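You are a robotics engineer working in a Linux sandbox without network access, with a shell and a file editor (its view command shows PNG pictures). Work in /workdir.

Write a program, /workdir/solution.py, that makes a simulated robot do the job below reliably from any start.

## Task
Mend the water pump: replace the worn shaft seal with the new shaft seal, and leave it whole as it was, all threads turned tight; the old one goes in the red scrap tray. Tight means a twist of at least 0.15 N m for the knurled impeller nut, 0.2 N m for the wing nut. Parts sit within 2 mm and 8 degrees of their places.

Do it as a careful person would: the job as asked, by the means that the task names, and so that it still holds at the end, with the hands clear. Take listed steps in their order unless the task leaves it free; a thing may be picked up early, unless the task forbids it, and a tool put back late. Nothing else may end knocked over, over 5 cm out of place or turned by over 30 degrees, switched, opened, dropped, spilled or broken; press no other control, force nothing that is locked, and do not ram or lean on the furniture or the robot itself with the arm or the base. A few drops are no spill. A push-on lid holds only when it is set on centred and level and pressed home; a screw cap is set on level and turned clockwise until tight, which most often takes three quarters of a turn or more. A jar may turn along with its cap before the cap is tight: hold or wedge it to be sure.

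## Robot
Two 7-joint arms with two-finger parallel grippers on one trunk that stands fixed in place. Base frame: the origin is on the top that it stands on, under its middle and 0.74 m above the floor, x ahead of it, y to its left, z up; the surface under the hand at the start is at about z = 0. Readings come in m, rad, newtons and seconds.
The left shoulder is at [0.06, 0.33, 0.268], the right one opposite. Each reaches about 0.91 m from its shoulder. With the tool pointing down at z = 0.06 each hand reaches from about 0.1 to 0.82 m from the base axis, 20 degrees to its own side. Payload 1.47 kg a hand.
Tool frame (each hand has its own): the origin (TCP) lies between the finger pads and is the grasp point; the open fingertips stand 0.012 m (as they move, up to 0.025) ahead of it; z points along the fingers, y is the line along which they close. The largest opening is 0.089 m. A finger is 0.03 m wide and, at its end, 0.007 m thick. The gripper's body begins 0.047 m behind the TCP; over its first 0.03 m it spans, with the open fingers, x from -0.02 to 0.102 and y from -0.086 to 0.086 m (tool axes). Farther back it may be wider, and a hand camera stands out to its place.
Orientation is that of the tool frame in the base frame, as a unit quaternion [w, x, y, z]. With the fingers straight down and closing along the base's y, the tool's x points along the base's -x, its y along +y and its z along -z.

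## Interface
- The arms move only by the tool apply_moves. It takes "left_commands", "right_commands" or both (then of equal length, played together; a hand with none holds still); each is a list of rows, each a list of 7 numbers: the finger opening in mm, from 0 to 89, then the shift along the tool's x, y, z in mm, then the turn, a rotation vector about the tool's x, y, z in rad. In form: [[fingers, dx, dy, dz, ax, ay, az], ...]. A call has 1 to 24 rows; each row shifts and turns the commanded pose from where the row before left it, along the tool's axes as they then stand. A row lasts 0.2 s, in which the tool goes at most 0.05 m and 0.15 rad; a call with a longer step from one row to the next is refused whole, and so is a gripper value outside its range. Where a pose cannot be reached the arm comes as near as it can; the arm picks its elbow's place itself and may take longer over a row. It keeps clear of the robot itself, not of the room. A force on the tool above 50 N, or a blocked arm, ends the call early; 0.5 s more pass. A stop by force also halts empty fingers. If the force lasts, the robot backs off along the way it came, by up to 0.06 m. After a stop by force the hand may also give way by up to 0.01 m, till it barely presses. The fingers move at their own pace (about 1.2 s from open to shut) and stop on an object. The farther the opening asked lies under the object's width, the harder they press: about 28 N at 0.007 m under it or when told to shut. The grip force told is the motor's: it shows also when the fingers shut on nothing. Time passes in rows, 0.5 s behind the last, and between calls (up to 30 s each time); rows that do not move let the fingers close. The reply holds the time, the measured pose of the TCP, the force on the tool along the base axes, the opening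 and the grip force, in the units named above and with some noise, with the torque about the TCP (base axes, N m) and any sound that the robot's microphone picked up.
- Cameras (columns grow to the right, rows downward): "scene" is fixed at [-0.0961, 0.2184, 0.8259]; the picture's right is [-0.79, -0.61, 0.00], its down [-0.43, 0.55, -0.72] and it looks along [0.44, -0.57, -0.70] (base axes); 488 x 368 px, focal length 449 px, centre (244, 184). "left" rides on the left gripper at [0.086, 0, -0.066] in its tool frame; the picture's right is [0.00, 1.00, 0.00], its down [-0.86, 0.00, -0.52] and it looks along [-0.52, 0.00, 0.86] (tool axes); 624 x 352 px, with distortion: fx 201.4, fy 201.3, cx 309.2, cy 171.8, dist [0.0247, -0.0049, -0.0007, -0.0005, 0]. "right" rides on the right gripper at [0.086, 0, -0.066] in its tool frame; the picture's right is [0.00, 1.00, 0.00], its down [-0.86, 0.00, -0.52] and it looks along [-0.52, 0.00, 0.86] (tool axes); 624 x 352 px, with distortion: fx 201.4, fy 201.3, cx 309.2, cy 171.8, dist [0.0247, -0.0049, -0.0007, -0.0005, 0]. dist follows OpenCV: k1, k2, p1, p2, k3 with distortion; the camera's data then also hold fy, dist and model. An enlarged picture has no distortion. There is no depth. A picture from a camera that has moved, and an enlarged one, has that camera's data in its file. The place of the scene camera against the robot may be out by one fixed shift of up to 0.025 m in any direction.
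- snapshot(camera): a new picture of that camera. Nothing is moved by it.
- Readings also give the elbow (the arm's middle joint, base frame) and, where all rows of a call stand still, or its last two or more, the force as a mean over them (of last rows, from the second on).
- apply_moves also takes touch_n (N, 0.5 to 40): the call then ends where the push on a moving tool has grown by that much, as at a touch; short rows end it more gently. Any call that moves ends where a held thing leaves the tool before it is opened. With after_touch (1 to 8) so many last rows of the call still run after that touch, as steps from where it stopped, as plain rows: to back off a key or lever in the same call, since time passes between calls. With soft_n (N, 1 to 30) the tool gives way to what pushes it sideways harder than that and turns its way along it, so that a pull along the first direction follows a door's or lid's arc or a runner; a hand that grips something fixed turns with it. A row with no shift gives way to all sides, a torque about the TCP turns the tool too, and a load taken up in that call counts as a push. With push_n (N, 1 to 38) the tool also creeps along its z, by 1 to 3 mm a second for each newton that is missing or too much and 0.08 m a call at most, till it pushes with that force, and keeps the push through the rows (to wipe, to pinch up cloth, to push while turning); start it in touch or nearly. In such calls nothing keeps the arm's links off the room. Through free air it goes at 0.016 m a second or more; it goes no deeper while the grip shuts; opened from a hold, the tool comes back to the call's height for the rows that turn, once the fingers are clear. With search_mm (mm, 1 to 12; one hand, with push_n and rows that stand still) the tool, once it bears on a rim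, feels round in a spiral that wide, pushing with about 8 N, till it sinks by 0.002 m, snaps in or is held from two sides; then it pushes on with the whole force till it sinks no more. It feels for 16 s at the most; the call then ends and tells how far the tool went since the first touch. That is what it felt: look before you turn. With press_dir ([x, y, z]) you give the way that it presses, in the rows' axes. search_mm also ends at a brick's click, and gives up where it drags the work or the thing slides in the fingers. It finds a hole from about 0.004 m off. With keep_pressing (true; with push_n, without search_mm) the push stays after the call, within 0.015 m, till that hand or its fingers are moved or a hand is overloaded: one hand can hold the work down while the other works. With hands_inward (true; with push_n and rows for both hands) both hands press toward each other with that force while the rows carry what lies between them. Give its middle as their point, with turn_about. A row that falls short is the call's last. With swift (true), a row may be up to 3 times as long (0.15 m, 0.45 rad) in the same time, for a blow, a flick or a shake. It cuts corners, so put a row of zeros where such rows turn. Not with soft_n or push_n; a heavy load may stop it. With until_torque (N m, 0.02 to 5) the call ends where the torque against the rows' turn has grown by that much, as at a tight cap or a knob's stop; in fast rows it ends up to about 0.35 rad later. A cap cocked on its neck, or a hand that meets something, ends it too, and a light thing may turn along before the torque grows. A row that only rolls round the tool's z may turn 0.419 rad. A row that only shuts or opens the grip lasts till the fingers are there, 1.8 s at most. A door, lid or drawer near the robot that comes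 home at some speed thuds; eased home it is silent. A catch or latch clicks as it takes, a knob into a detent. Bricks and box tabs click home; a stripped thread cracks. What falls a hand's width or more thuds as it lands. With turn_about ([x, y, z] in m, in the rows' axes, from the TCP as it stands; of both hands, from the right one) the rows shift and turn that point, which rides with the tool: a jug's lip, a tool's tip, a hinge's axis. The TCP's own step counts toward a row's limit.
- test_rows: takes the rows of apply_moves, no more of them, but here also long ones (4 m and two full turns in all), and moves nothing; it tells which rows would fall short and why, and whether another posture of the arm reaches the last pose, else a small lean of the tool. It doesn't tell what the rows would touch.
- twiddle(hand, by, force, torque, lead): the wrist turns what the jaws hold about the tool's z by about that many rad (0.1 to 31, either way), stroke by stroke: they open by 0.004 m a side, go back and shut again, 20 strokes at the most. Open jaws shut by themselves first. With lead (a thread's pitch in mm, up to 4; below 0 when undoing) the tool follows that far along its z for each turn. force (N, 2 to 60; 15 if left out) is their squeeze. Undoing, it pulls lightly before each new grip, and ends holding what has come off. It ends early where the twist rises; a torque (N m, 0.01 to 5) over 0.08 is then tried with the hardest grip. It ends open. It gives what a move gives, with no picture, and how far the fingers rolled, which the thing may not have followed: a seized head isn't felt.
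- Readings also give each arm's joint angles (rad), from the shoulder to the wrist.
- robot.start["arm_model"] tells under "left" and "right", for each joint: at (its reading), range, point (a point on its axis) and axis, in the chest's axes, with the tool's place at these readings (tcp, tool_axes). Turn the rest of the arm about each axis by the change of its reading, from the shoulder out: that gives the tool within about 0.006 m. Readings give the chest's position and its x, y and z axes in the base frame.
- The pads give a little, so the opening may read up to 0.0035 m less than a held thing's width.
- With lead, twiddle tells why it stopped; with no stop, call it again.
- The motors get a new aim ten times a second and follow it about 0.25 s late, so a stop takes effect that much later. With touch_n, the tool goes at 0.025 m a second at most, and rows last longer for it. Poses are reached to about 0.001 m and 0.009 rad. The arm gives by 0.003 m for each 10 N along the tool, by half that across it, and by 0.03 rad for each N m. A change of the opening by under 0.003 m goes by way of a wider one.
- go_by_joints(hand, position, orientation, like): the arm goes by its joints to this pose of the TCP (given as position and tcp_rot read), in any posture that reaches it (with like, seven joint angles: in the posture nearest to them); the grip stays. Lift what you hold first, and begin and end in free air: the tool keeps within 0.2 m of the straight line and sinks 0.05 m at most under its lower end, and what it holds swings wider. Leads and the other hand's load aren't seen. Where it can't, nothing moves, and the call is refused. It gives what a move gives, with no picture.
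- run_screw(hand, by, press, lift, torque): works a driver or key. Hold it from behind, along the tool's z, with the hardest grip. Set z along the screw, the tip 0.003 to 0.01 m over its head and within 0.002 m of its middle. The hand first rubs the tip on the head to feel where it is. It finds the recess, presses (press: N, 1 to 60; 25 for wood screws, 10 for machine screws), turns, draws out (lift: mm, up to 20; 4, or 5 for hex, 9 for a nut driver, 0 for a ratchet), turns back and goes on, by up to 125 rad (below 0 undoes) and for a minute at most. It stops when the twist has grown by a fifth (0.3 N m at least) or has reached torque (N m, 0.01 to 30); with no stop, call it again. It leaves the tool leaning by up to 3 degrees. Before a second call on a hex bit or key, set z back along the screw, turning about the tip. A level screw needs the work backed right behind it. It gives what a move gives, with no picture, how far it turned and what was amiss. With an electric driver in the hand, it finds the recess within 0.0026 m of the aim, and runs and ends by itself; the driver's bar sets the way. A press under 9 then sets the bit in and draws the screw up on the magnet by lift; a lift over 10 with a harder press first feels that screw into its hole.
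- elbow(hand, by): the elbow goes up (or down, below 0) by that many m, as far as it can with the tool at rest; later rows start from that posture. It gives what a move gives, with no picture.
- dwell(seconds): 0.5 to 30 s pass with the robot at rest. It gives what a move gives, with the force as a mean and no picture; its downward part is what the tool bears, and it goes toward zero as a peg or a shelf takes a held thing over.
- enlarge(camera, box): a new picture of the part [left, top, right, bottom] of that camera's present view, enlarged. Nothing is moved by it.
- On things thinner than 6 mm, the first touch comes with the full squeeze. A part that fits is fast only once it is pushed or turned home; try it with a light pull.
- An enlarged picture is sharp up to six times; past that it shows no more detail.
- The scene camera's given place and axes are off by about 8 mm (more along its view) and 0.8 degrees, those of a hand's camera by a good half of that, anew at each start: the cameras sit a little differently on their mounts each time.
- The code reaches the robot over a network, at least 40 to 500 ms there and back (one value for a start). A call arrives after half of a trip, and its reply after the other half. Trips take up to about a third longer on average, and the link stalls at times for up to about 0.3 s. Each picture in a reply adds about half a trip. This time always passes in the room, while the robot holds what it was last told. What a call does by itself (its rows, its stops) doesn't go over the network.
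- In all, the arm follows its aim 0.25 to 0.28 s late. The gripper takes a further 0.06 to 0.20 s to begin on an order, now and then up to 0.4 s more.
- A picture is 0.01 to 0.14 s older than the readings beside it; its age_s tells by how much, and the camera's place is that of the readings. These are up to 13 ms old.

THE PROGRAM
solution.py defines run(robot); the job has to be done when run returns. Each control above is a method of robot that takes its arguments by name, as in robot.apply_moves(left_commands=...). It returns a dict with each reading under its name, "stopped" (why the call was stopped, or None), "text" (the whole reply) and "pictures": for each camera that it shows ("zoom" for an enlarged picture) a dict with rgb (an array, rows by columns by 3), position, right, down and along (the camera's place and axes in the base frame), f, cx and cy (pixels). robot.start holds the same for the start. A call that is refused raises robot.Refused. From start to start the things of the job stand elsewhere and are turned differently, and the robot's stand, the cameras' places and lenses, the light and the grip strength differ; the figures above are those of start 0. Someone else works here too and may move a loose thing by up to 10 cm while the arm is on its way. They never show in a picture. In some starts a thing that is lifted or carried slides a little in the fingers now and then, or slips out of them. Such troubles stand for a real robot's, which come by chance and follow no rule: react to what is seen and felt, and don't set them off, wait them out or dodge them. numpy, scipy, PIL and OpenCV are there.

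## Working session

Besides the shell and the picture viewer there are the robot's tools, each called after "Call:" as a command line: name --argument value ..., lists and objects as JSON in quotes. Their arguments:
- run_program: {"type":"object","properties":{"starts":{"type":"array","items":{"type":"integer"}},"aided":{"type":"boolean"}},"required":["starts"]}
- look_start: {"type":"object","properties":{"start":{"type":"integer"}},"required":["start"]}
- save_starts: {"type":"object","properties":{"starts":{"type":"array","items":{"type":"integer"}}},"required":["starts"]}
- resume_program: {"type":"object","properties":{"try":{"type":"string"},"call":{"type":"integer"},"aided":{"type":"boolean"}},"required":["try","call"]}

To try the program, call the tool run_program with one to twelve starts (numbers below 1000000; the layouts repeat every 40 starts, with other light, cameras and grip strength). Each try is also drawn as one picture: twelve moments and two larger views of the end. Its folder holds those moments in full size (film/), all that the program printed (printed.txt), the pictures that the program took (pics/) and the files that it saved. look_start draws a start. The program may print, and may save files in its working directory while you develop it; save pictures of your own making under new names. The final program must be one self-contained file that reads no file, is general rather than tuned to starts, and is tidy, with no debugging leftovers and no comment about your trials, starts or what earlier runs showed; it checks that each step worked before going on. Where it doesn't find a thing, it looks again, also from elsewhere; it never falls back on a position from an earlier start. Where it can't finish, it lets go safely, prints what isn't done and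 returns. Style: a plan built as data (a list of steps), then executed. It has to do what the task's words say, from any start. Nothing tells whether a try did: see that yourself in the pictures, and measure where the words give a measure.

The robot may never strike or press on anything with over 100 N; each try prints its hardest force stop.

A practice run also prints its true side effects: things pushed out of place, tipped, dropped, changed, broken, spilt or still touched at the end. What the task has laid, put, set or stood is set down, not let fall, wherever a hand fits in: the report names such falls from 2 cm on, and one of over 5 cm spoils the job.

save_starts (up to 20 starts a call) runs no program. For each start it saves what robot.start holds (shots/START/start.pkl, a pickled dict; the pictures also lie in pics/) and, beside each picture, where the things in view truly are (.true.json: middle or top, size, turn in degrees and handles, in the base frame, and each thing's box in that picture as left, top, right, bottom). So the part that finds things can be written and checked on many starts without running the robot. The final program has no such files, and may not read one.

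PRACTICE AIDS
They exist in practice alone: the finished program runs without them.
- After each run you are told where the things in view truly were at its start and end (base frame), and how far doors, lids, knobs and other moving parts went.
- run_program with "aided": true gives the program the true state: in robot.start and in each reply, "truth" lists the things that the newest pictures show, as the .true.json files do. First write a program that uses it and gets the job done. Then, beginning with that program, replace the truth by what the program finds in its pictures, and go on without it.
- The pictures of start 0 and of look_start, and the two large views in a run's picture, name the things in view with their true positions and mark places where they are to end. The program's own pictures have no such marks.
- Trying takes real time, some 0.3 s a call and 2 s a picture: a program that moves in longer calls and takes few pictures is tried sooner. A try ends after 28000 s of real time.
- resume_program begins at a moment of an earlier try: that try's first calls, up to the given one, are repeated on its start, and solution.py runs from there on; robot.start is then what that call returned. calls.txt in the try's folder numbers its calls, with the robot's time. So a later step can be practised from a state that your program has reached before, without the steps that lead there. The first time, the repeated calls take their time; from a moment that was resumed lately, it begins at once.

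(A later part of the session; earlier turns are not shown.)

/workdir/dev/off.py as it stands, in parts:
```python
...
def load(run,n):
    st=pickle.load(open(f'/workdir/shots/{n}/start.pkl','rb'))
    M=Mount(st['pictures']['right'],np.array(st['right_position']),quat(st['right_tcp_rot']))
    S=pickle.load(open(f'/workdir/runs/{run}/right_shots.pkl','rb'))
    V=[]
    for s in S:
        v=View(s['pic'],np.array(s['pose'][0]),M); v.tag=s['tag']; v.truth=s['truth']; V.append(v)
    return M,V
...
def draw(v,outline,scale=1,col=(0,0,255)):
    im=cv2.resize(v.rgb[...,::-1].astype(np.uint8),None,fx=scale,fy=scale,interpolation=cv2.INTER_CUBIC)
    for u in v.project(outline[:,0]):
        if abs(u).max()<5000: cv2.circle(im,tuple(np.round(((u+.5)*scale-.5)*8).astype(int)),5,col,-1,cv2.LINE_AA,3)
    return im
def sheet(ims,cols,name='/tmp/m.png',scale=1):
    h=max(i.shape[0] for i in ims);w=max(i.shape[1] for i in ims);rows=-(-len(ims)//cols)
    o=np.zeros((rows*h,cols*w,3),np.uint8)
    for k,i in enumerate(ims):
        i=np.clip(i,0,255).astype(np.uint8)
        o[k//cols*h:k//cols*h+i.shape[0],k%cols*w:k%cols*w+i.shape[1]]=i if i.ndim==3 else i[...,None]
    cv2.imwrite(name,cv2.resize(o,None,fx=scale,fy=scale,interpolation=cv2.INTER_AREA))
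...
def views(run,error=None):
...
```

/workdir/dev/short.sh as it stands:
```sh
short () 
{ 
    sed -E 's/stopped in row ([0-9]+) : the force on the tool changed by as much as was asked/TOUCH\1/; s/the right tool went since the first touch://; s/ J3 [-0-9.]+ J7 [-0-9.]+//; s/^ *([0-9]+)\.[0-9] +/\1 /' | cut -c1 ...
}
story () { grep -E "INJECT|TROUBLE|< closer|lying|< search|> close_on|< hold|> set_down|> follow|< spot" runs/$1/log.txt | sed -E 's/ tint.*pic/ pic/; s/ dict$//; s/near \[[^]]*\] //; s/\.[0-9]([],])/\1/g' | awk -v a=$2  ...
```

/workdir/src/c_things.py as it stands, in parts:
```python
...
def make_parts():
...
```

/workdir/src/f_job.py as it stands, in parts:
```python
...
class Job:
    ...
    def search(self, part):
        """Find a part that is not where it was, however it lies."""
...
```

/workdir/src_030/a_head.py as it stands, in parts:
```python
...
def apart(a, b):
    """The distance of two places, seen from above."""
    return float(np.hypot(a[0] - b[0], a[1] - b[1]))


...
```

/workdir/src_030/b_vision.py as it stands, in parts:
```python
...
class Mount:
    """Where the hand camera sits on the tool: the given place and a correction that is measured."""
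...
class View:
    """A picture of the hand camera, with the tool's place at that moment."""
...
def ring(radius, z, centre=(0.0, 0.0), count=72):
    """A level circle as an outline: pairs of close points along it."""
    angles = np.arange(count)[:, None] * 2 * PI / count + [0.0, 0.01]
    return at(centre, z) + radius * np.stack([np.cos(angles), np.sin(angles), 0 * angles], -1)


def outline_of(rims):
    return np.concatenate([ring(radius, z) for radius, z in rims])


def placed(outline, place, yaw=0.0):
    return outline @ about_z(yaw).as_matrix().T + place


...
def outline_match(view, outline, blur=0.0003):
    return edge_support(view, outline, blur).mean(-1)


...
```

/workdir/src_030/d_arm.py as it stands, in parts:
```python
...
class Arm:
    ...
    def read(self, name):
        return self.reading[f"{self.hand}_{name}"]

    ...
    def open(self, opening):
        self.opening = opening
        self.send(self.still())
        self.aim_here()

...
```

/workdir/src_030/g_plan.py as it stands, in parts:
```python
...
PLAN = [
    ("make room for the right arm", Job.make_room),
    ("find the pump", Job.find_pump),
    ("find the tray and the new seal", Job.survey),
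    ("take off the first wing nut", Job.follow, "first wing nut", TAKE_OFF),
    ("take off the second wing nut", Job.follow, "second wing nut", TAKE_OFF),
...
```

```bash
cd /workdir; . dev/short.sh; st () { story "$@" | grep -v "spot.*False.*[0-9] *pic [0-9]*$" | grep -v "lying\|> follow"; }; echo == 67; grep INJECT runs/033_start67/log.txt; st 033_start67 200 760 150| grep -v "< hold\|close_on" | head -30; echo == 74; st 033_start74 560 800 150 | grep -v "< hold"| head -30
```

```text
== 67
 282.8     INJECT second wing nut off [45.4, 21.1, 181.6]
1048.8     INJECT impeller off [10.4, 18.2, 161.2]
282 > set_down S([320, 128, 35] y60 t0) table
282 INJECT second wing nut off [45, 21, 181]
288 !! TROUBLE the second wing nut has left the fingers
344 < closer 0.38 [238, 6, 13] tilt 107 TRUE [236, 7, 10] foot -5 yaw 173.0 tilt 71 pic 23
363 < closer 0.19 [307, 51, 30] tilt 19 TRUE [300, 55, 10] foot 0 yaw -162.0 tilt 0 pic 26
507 < closer 0.21 [39, 28, 23] tilt 38 TRUE [236, 7, 10] foot -5 yaw 173.0 tilt 71 pic 41
567 < closer 0.29 [13, -36, 67] tilt 10 TRUE [236, 7, 10] foot -5 yaw 173.0 tilt 71 pic 47
586 < closer 0.32 [229, 8, 16] tilt 81 TRUE [236, 7, 10] foot -5 yaw 173.0 tilt 71 pic 50
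654 < closer 0.28 [85, -264, 20] tilt 50 TRUE [236, 7, 10] foot -5 yaw 173.0 tilt 71 pic 62
673 < closer 0.28 [200, -65, 140] tilt 88 TRUE [236, 7, 10] foot -5 yaw 173.0 tilt 71 pic 65
741 < closer 0.22 [381, -120, 23] tilt 61 TRUE [236, 7, 10] foot -5 yaw 173.0 tilt 71 pic 71
== 74
563 < spot new seal True [115, -235, 0] yaw 0.0 TRUE [115, -236, 6] foot 0 yaw -117.0 tilt 0 pic 41
563 < search table [115, -235, 0] axis [0, 0, 1000] rise 0.000
575 < spot new seal True [115, -235, 0] yaw 0.0 TRUE [115, -236, 6] foot 0 yaw -117.0 tilt 0 pic 45
575 < search table [115, -235, 0] axis [0, 0, 1000] rise 0.000
588 < spot new seal True [115, -235, 0] yaw 0.0 TRUE [115, -236, 6] foot 0 yaw -117.0 tilt 0 pic 49
588 < search table [115, -235, 0] axis [0, 0, 1000] rise 0.000
601 < spot new seal True [115, -235, 0] yaw 0.0 TRUE [115, -236, 6] foot 0 yaw -117.0 tilt 0 pic 53
601 < search table [115, -235, 0] axis [0, 0, 1000] rise 0.000
613 < spot new seal True [115, -235, 0] yaw 0.0 TRUE [115, -236, 6] foot 0 yaw -117.0 tilt 0 pic 57
613 < search table [115, -235, 0] axis [0, 0, 1000] rise 0.000
626 < spot new seal True [115, -235, 0] yaw 0.0 TRUE [115, -236, 6] foot 0 yaw -117.0 tilt 0 pic 61
626 < search table [115, -235, 0] axis [0, 0, 1000] rise 0.000
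626 !! TROUBLE the new seal does not get to its place
635 < spot new seal True [114, -236, 0] yaw 0.0 TRUE [115, -236, 6] foot 0 yaw -117.0 tilt 0 pic 62
635 > close_on new seal S([121, -232, 31] y31 t30)
645 > set_down S([320, -130, 35] y-91 t20) table
660 < spot new seal True [319, -126, 0] yaw -122.0 TRUE [320, -127, 6] foot 0 yaw 117.0 tilt 0 pic 63
670 < spot new seal True [319, -126, 0] yaw -122.0 TRUE [320, -127, 6] foot 0 yaw 117.0 tilt 0 pic 64
670 > close_on new seal S([319, -126, 27] y95 t0)
682 INJECT new seal on [-23, -25, 200]
687 !! TROUBLE the new seal has left the fingers
737 < closer 0.85 [175, -95, 108] tilt 1 TRUE [175, -96, 108] foot 102 yaw 66.0 tilt 0 pic 73
737 < search fallen [175, -95, 102] axis [0, 0, 1000] rise 0.000
744 > close_on new seal S([175, -95, 129] y64 t0)
753 > set_down S([320, -128, 27] y-91 t0) table
767 < spot new seal True [321, -126, 0] yaw -293.3 TRUE [322, -127, 6] foot 0 yaw -89.0 tilt 0 pic 74
770 < spot new seal True [321, -126, 0] yaw -293.3 TRUE [322, -127, 6] foot 0 yaw -89.0 tilt 0 pic 75
770 > close_on new seal S([321, -126, 27] y-91 t0)
```

```bash
cd /workdir; . dev/short.sh; st () { story "$@" | grep -v "spot.*False.*[0-9] *pic [0-9]*$" | grep -v "lying\|> follow"; }; st 033_start67 742 1200 150| head -34; st 033_start74 540 566; sed -n 1,40p dev/off.py
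```

```text
767 < closer 0.25 [377, -170, 34] tilt 100 TRUE [236, 7, 10] foot -5 yaw 173.0 tilt 71 pic 74
767 < search fallen [240, -2, 14] axis [-259, 919, -294] rise 0.000
781 > close_on second wing nut S([231, 30, 28] y106 t12)
787 < hold [-30, -0, 21] gap 25.0
790 > set_down S([320, 129, 49] y89 t-52) table
860 < closer 0.33 [231, 24, 16] tilt 110 TRUE [229, 20, 6] foot -15 yaw -152.0 tilt 115 pic 84
887 < closer 0.18 [447, 171, 25] tilt 118 TRUE [300, 55, 10] foot 0 yaw -162.0 tilt 0 pic 87
894 < spot second wing nut True [330, 345, 0] yaw 70.8 TRUE [300, 55, 10] foot 0 yaw -162.0 tilt 0 pic 89
894 < search table [330, 345, 0] axis [13, 677, 735] rise 0.000
898 < spot cover True [202, -70, 96] yaw -0.0 TRUE [203, -70, 116] foot 96 yaw -90.0 tilt 0 pic 90
898 > close_on cover S([203, -70, 142] y0 t0)
905 < hold [0, 0, 46] gap 40.1
908 > set_down S([192, 156, 46] y75 t0) table
921 < spot cover True [191, 156, 0] yaw 74.8 TRUE [192, 157, 20] foot 0 yaw -15.0 tilt 0 pic 91
928 < spot knurled nut True [202, -69, 104] yaw 0.0 TRUE [203, -70, 110] foot 104 yaw -90.0 tilt 0 pic 92
928 > close_on knurled nut S([203, -70, 132] y-71 t0)
934 < hold [-0, 0, 27] gap 22.3
1021 > set_down S([216, 60, 28] y111 t0) table
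1033 < spot knurled nut True [215, 59, 0] yaw 181.8 TRUE [216, 60, 6] foot 0 yaw 38.0 tilt 0 pic 93
1039 < spot impeller True [202, -70, 88] yaw 0.0 TRUE [203, -70, 96] foot 88 yaw -90.0 tilt 0 pic 94
1039 > close_on impeller S([203, -70, 121] y0 t0)
1046 < hold [-0, 0, 32] gap 21.9
1048 > set_down S([320, 128, 32] y89 t0) table
1048 INJECT impeller off [10, 18, 161]
1054 !! TROUBLE the impeller has left the fingers
1116 < closer 0.75 [225, -40, 109] tilt 2 TRUE [225, -40, 110] foot 102 yaw -77.0 tilt 0 pic 103
1116 < search fallen [225, -40, 101] axis [0, 0, 1000] rise 0.000
1125 > close_on impeller S([225, -40, 134] y75 t0)
1132 < hold [-0, -0, 32] gap 21.7
1135 > set_down S([344, 148, 32] y59 t0) table
1145 < spot impeller True [341, 143, 0] yaw -10.9 TRUE [342, 150, 17] foot -4 yaw -95.0 tilt 16 pic 104
1150 < spot worn seal True [202, -69, 76] yaw 0.0 TRUE [203, -70, 82] foot 76 yaw -90.0 tilt 0 pic 105
1150 > close_on worn seal S([203, -70, 103] y0 t0)
1158 < hold [-0, -0, 27] gap 24.8
550 < spot worn seal True [279, -268, 4] yaw -0.1 TRUE [280, -268, 10] foot 4 yaw -90.0 tilt 0 pic 37
563 < spot new seal True [115, -235, 0] yaw 0.0 TRUE [115, -236, 6] foot 0 yaw -117.0 tilt 0 pic 41
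563 < search table [115, -235, 0] axis [0, 0, 1000] rise 0.000
import pickle,glob,sys,time
sys.path.insert(0,'/workdir')
for f in sorted(glob.glob('/workdir/src/[a-e]_*.py')): exec(compile(open(f).read(),f,'exec'))
np.set_printoptions(precision=2,suppress=True,linewidth=170)
def quat(q): return Rotation.from_quat([*q[1:],q[0]])
def load(run,n):
    st=pickle.load(open(f'/workdir/shots/{n}/start.pkl','rb'))
    M=Mount(st['pictures']['right'],np.array(st['right_position']),quat(st['right_tcp_rot']))
    S=pickle.load(open(f'/workdir/runs/{run}/right_shots.pkl','rb'))
    V=[]
    for s in S:
        v=View(s['pic'],np.array(s['pose'][0]),M); v.tag=s['tag']; v.truth=s['truth']; V.append(v)
    return M,V
def true(v,name): return [t for t in v.truth if t['name']==name]
def draw(v,outline,scale=1,col=(0,0,255)):
    im=cv2.resize(v.rgb[...,::-1].astype(np.uint8),None,fx=scale,fy=scale,interpolation=cv2.INTER_CUBIC)
    for u in v.project(outline[:,0]):
        if abs(u).max()<5000: cv2.circle(im,tuple(np.round(((u+.5)*scale-.5)*8).astype(int)),5,col,-1,cv2.LINE_AA,3)
    return im
def sheet(ims,cols,name='/tmp/m.png',scale=1):
    h=max(i.shape[0] for i in ims);w=max(i.shape[1] for i in ims);rows=-(-len(ims)//cols)
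    o=np.zeros((rows*h,cols*w,3),np.uint8)
    for k,i in enumerate(ims):
        i=np.clip(i,0,255).astype(np.uint8)
        o[k//cols*h:k//cols*h+i.shape[0],k%cols*w:k%cols*w+i.shape[1]]=i if i.ndim==3 else i[...,None]
    cv2.imwrite(name,cv2.resize(o,None,fx=scale,fy=scale,interpolation=cv2.INTER_AREA))
SET=[0,4,6,13,15,17,22,27,31,34,36,38]
def views(run,error=None):
    V=[];M=None
    for f in sorted(glob.glob(f'/workdir/runs/{run}/v[0-9]*.pkl')):
        d=pickle.load(open(f,'rb'))
        if M is None:
            M=Mount.__new__(Mount); M.place=d['place']; M.axes=Rotation.from_quat(d['axes'])
        M.error=d['error']; v=View(d['pic'],d['tcp'],M); v.truth=d['truth'] or []; v.pic=d['pic']; v.t=d['t']; V.append(v)
    return M,V
```

```bash
cd /workdir; . dev/short.sh; awk '$1>=550 && $1<=560' runs/033_start74/log.txt | grep -v "#" | short 200 | head; cat > /tmp/t.py <<'E'
exec(open('/workdir/dev/off.py').read())
M,V=views('033_start74'); P=make_parts()['new seal']
ims=[draw(V[k],placed(outline_of(P.rims),np.array([.115,-.236,0]))[::3]) for k in (38,62)]
M,V=views('033_start72'); ims.append(V[24].rgb[...,::-1]); 
M,V=views('033_start48'); ims.append(V[30].rgb[...,::-1]); 
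M,V=views('033_start101'); ims+=[V[k].rgb[...,::-1] for k in (31,33)]; 
sheet(ims,2,scale=.8)
E
python3 /tmp/t.py
```

```text
550 < spot worn seal near [279.6, -267.7, 4.0] True [279.5, -268.5, 4.0] yaw -0.1 TRUE [280.0, -268.0, 10.0] foot 4 yaw -90.0 tilt 0 tint -0.64 match [0.84 0.91] pic 37
550 > follow new seal dict
550 > pick_up new seal
550 < best_stance S([116.0, -228.2, 31.4] y88 t30)
550 > travel S([116.0, -228.2, 76.4] y88 t30)
557 < spot new seal near [115.7, -236.3, 0.0] False [115.7, -236.3, 0.0] yaw 0.0 TRUE [115.0, -236.0, 6.0] foot 0 yaw -117.0 tilt 0 tint 0.08 match [0.86 0.92] pic 38
557 > search new seal
557 > travel S([171.0, -143.4, 270.0] y59 t0)
```

View /tmp/m.png

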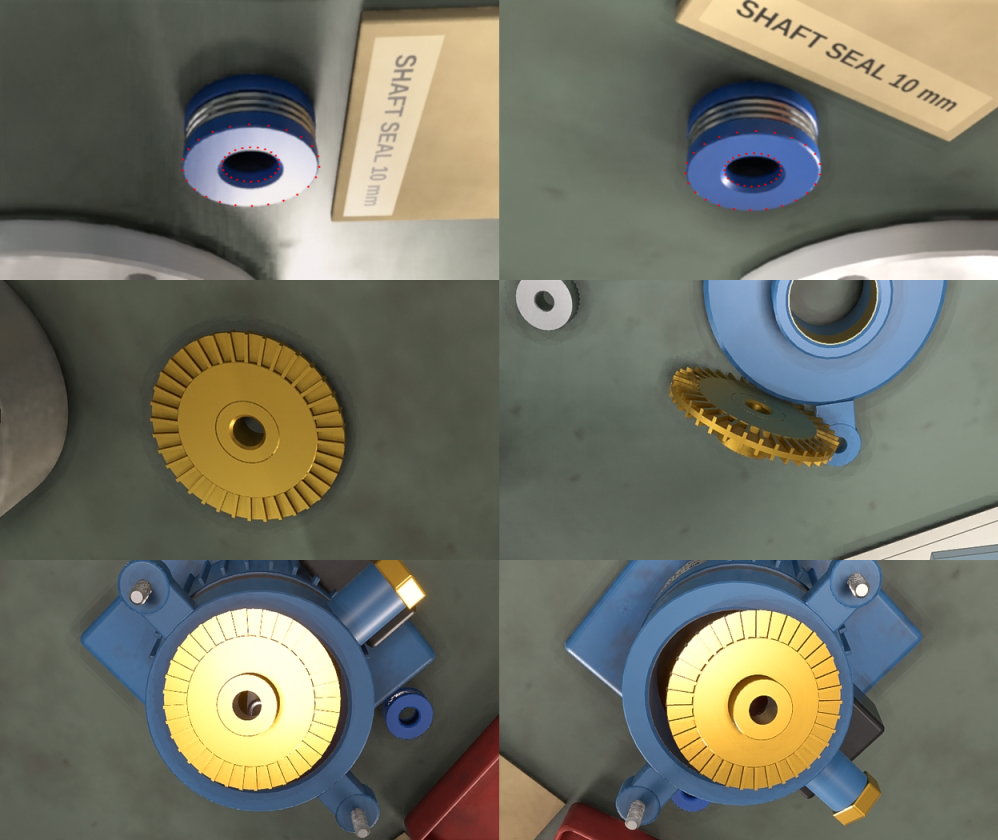

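```bash
cd /workdir
cat dev/slips.py; for r in 021 024 026 027 029 031 033; do python3 dev/slips.py $r 2>&1 | cut -c1-150; done | head -70
```

```text
import re,glob,sys
for f in sorted(glob.glob('runs/%s_start*/log.txt'%sys.argv[1])):
    L=open(f).read().split('\n'); last=0
    for i,l in enumerate(L):
        m=re.search(r'> close_on (.*) S',l)
        if m: name=m[1]; t0=float(l.split()[0])
        if '> lift ' in l: tl=float(l.split()[0])
        if 'TROUBLE' in l and ('left the' in l):
            p=[x for x in L[i-4:i] if ' p [' in x][-1]; p=re.search(r' p (\[.*?\])',p)[1]
            nxt=[x for x in L[i:i+200] if '< search' in x]; 
            j=L.index(nxt[0]) if nxt else i
            tr=[re.search(r'TRUE (\[.*?\]) foot \S+ yaw \S+ tilt (\S+)',x) for x in L[i:j+1]]; tr=[t for t in tr if t]
            print(f[5:-8],name,'t %.0f after lift %.0f'%(float(l.split()[0]),float(l.split()[0])-tl),'at',p,'->',(tr[-1][1],tr[-1][2]) if tr else None,nxt[0].split()[3] if nxt else '')
Traceback (most recent call last):
  File "/workdir/dev/slips.py", line 13, in <module>
    print(f[5:-8],name,'t %.0f after lift %.0f'%(float(l.split()[0]),float(l.split()[0])-tl),'at',p,'->',(tr[-1][1],tr[-1][2]) if tr else None,nxt[0].
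                                                                                         ^^
NameError: name 'tl' is not defined. Did you mean: 'l'?
024_start11 impeller t 479 after lift 5 at [287.2, 184.9, 202.1] -> ('[318.0, 232.0, 8.0]', '0') table
024_start12 cover t 795 after lift 70 at [171.9, 90.5, 64.7] -> ('[175.0, 91.0, 20.0]', '0') table
024_start32 first wing nut t 162 after lift -854 at [252.1, -108.0, 160.3] -> None 
024_start32 first wing nut t 196 after lift -820 at [245.1, -103.1, 160.4] -> None 
024_start32 first wing nut t 230 after lift -785 at [235.5, -104.8, 161.1] -> None 
024_start32 first wing nut t 265 after lift -750 at [228.0, -101.2, 160.6] -> None 
024_start32 first wing nut t 299 after lift -716 at [220.6, -103.2, 160.4] -> None 
024_start32 first wing nut t 333 after lift -683 at [211.0, -105.2, 160.4] -> None 
024_start37 first wing nut t 151 after lift -864 at [203.0, -7.0, 160.3] -> None 
024_start37 first wing nut t 182 after lift -833 at [195.1, -7.5, 160.3] -> None 
024_start37 first wing nut t 212 after lift -803 at [186.2, -7.1, 159.8] -> None 
024_start61 first wing nut t 148 after lift 5 at [318.4, 16.4, 166.1] -> ('[291.0, -12.0, 10.0]', '0') table
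024_start61 knurled nut t 640 after lift 6 at [239.6, -38.5, 200.4] -> ('[225.0, -31.0, 6.0]', '0') table
026_start1 first wing nut t 783 after lift 3 at [246.3, 58.5, 75.3] -> ('[247.0, 57.0, 10.0]', '0') table
026_start18 second wing nut t 262 after lift 6 at [198.2, 0.5, 129.2] -> ('[281.0, 25.0, 10.0]', '0') fallen
026_start18 second wing nut t 322 after lift 5 at [125.1, 2.0, 65.3] -> ('[103.0, -54.0, 6.0]', '115') fallen
026_start18 second wing nut t 649 after lift 5 at [163.3, -24.2, 120.9] -> ('[180.0, -21.0, 10.0]', '0') table
026_start20 knurled nut t 413 after lift 4 at [296.3, -177.3, 164.0] -> ('[303.0, -232.0, 11.0]', '90') fallen
026_start7 cover t 870 after lift 3 at [196.1, 163.1, 81.4] -> ('[196.0, 163.0, 20.0]', '0') table
027_start0 first wing nut t 156 after lift 5 at [274.5, -14.7, 222.0] -> ('[264.0, -36.0, 10.0]', '0') table
027_start0 cover t 301 after lift 8 at [229.5, -4.5, 219.3] -> None 
027_start13 second wing nut t 313 after lift 7 at [286.4, -106.4, 221.2] -> ('[276.0, -135.0, 120.0]', '0') loose
027_start15 second wing nut t 287 after lift 7 at [276.7, -42.4, 222.3] -> ('[324.0, 36.0, 10.0]', '0') fallen
027_start15 impeller t 607 after lift 8 at [312.1, 137.6, 51.9] -> ('[313.0, 137.0, 8.0]', '0') table
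027_start15 worn seal t 631 after lift 8 at [293.8, -198.8, 213.3] -> ('[300.0, -234.0, 6.0]', '180') table
027_start15 cover t 925 after lift 12 at [201.8, -123.0, 238.6] -> ('[68.0, -142.0, 20.0]', '180') fallen
027_start17 second wing nut t 271 after lift 6 at [290.2, -185.9, 221.2] -> ('[281.0, -280.0, 6.0]', '115') fallen
027_start17 second wing nut t 517 after lift 4 at [283.7, -283.0, 76.1] -> ('[284.0, -281.0, 7.0]', '90') fallen
027_start17 worn seal t 840 after lift 7 at [279.0, -230.9, 208.6] -> ('[264.0, -191.0, 89.0]', '90') fallen
027_start22 first wing nut t 160 after lift 6 at [220.0, -38.8, 210.4] -> ('[232.0, -41.0, 6.0]', '115') fallen
027_start22 cover t 646 after lift 8 at [195.3, 2.5, 216.3] -> ('[228.0, 38.0, 20.0]', '180') fallen
027_start27 knurled nut t 390 after lift 6 at [246.3, 32.3, 203.9] -> ('[259.0, 16.0, 11.0]', '90') fallen
027_start27 knurled nut t 672 after lift 8 at [147.3, 59.0, 47.6] -> ('[174.0, 63.0, 11.0]', '90') fallen
027_start27 knurled nut t 673 after lift 9 at [147.4, 59.1, 47.6] -> ('[174.0, 63.0, 11.0]', '90') fallen
027_start27 impeller t 752 after lift 7 at [235.4, -5.6, 200.7] -> ('[222.0, -38.0, 110.0]', '0') fallen
027_start27 worn seal t 1731 after lift 7 at [232.9, -131.7, 207.2] -> ('[234.0, -163.0, 6.0]', '180') table
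027_start30 impeller t 409 after lift 7 at [220.9, -28.9, 202.4] -> ('[203.0, -70.0, 96.0]', '0') loose
027_start30 worn seal t 455 after lift 7 at [243.8, -149.6, 210.9] -> None fallen
027_start33 first wing nut t 148 after lift 5 at [184.1, 51.5, 208.8] -> ('[192.0, 29.0, 10.0]', '0') table
027_start33 cover t 282 after lift 7 at [243.6, 12.7, 215.8] -> ('[335.0, 140.0, 28.0]', '133') fallen
027_start35 cover t 338 after lift 9 at [235.6, -22.6, 215.1] -> None 
027_start39 second wing nut t 289 after lift 6 at [231.3, -69.7, 223.2] -> ('[251.0, 57.0, 10.0]', '0') fallen
027_start4 knurled nut t 419 after lift 7 at [285.5, -12.4, 201.9] -> ('[420.0, -15.0, 6.0]', '0') fallen
027_start4 impeller t 513 after lift 8 at [223.4, -28.8, 202.0] -> ('[203.0, -70.0, 96.0]', '0') loose
027_start4 worn seal t 566 after lift 8 at [249.8, -168.7, 213.2] -> ('[221.0, -165.0, 14.0]', '124') table
027_start6 cover t 305 after lift 7 at [305.3, -272.0, 218.1] -> ('[401.0, -170.0, 20.0]', '180') fallen
029_start1 cover t 311 after lift 6 at [173.7, 48.3, 177.0] -> ('[201.0, -29.0, 134.0]', '3') fallen
033_start101 first wing nut t 139 after lift 3 at [299.1, -8.1, 166.2] -> ('[342.0, 84.0, 7.0]', '90') table
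033_start101 impeller t 406 after lift 6 at [269.9, -80.5, 201.0] -> ('[256.0, -111.0, 118.0]', '15') fallen
033_start41 second wing nut t 294 after lift 8 at [234.7, 18.5, 221.9] -> ('[233.0, 92.0, 10.0]', '0') table
033_start41 worn seal t 490 after lift 8 at [231.3, -167.5, 223.0] -> ('[233.0, -152.0, 13.0]', '90') fallen
033_start44 knurled nut t 397 after lift 6 at [274.7, -15.7, 205.2] -> ('[259.0, -31.0, 18.0]', '0') fallen
033_start44 new seal t 573 after lift 8 at [227.8, -113.7, 240.0] -> ('[241.0, -132.0, 24.0]', '90') fallen
033_start44 second wing nut t 1067 after lift 11 at [244.1, -96.7, 239.4] -> ('[361.0, -64.0, 6.0]', '115') table
033_start48 impeller t 423 after lift 8 at [260.5, 3.2, 203.7] -> ('[308.0, 110.0, 33.0]', '90') fallen
033_start51 second wing nut t 265 after lift 120 at [204.0, -132.0, 160.3] -> ('[164.0, 54.0, 6.0]', '115') fallen
033_start51 second wing nut t 294 after lift 7 at [187.9, 27.2, 218.7] -> ('[164.0, 54.0, 6.0]', '115') fallen
033_start51 cover t 476 after lift 3 at [203.0, -71.3, 176.7] -> ('[203.0, -70.0, 116.0]', '0') loose
033_start51 worn seal t 724 after lift 8 at [184.5, 129.9, 56.7] -> ('[217.0, 127.0, 6.0]', '180') table
033_start51 first wing nut t 1023 after lift 9 at [243.8, -44.6, 239.2] -> ('[296.0, 0.0, 10.0]', '0') table
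033_start52 cover t 349 after lift 9 at [315.2, 98.6, 66.6] -> ('[310.0, 101.0, 20.0]', '0') table
033_start52 knurled nut t 468 after lift 8 at [339.6, -203.9, 206.5] -> ('[334.0, -190.0, 6.0]', '0') table
033_start52 impeller t 497 after lift 9 at [232.3, -2.4, 200.4] -> ('[198.0, 115.0, 8.0]', '0') table
033_start52 new seal t 618 after lift 11 at [203.9, -121.6, 240.1] -> ('[180.0, -121.0, 13.0]', '90') fallen
033_start52 knurled nut t 847 after lift 9 at [323.4, -160.3, 199.2] -> ('[464.0, -167.0, 11.0]', '90') fallen
```

```bash
cd /workdir
cat > dev/t44.py <<'E'
exec(open('/workdir/dev/off.py').read())
import re,collections
def getv(run,k):
    d=pickle.load(open(f'{run}/v{k:03d}.pkl','rb')); M=Mount.__new__(Mount); M.place=d['place']; M.axes=Rotation.from_quat(d['axes']); M.error=d['error']; return View(d['pic'],d['tcp'],M)
P=make_parts(); R=collections.defaultdict(list)
for run in sorted(glob.glob('/workdir/runs/02[679]_start*')+glob.glob('/workdir/runs/03[13]_start*')):
    for l in open(run+'/log.txt'):
        m=re.search(r'< spot (.*) near \[.*?\] True (\[.*?\]) yaw (\S+) (?:TRUE (\[.*?\]) foot \S+ yaw \S+ tilt (\S+))?.* pic (\d+)',l)
        if not m: continue
        p=P[m[1]]; foot=np.array(eval(m[2]))/1e3; yaw=np.radians(float(m[3])); ok=m[4] and apart(np.array(eval(m[4]))/1e3,foot)<.003 and float(m[5])<8
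        if p.marks is not None: v=getv(run,int(m[6])); x=outline_match(v,placed(p.marks,foot,yaw),.0004)
        elif p.more_rims: v=getv(run,int(m[6])); x=[outline_match(v,placed(ring(.0239,z),foot),.0004) for z in (.006,.016)]; R['imp6',bool(ok),foot[2]>.05].append(x[0]); x=x[0]-x[1]
        else: continue
        R[p.name[-8:],bool(ok),foot[2]>.05].append(x)
for k in sorted(R): print(k,len(R[k]),np.round(np.sort(R[k])[:14],2),'median %.2f'%np.median(R[k]))
E
python3 dev/t44.py
```

```text
('cover', True, np.False_) 54 [0.72 0.85 0.88 0.88 0.9  0.9  0.9  0.9  0.9  0.9  0.9  0.9  0.9  0.9 ] median 0.92
('cover', True, np.True_) 58 [0.3  0.31 0.31 0.31 0.32 0.32 0.33 0.33 0.33 0.34 0.34 0.34 0.34 0.34] median 0.38
('imp6', False, np.False_) 19 [-0.28 -0.26 -0.24 -0.24 -0.24 -0.21 -0.21 -0.19 -0.19 -0.17 -0.13 -0.1  -0.09 -0.05] median -0.17
('imp6', False, np.True_) 6 [-0.02 -0.01 -0.01 -0.    0.03  0.04] median -0.01
('imp6', True, np.False_) 54 [0.1  0.12 0.13 0.14 0.16 0.17 0.21 0.21 0.21 0.23 0.23 0.24 0.24 0.25] median 0.29
('imp6', True, np.True_) 56 [0.05 0.05 0.05 0.07 0.09 0.09 0.09 0.1  0.12 0.14 0.14 0.14 0.14 0.15] median 0.19
('impeller', False, np.False_) 19 [-0.72 -0.71 -0.61 -0.6  -0.59 -0.57 -0.52 -0.51 -0.4  -0.34 -0.34 -0.34 -0.32 -0.31] median -0.34
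('impeller', False, np.True_) 6 [-0.05 -0.05 -0.05 -0.05 -0.03 -0.02] median -0.05
('impeller', True, np.False_) 54 [0.18 0.21 0.24 0.26 0.27 0.27 0.27 0.28 0.28 0.28 0.28 0.29 0.29 0.29] median 0.36
('impeller', True, np.True_) 56 [0.06 0.06 0.06 0.06 0.08 0.09 0.09 0.1  0.11 0.12 0.13 0.13 0.13 0.13] median 0.21
('wing nut', False, np.False_) 11 [-0.03 -0.03 -0.02  0.    0.03  0.09  0.1   0.13  0.16  0.2   0.21] median 0.09
('wing nut', False, np.True_) 74 [-0.05 -0.04 -0.04 -0.04 -0.04 -0.03 -0.03 -0.03 -0.03 -0.03 -0.03 -0.03 -0.03 -0.03] median -0.02
('wing nut', True, np.False_) 128 [0.2  0.2  0.21 0.21 0.22 0.23 0.23 0.23 0.24 0.26 0.26 0.27 0.28 0.28] median 0.39
('wing nut', True, np.True_) 121 [0.24 0.24 0.24 0.25 0.25 0.27 0.28 0.28 0.29 0.29 0.3  0.3  0.31 0.31] median 0.43
```

```bash
cd /workdir && wc -l src/*.py && cat build.sh
```

```text
   44 src/a_head.py
  211 src/b_vision.py
  374 src/c_things.py
  186 src/d_arm.py
  246 src/e_bench.py
  657 src/f_job.py
   52 src/g_plan.py
 1770 total
#!/bin/bash
# build.sh -> final file; build.sh dev [extra.py] -> with tracer
cd /workdir; cat src/[a-z]_*.py > solution.py
if [ "$1" = dev ]; then cat dev/trace.py $2 >> solution.py; fi
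python3 -c "import ast;ast.parse(open('solution.py').read())"; wc -l solution.py
```

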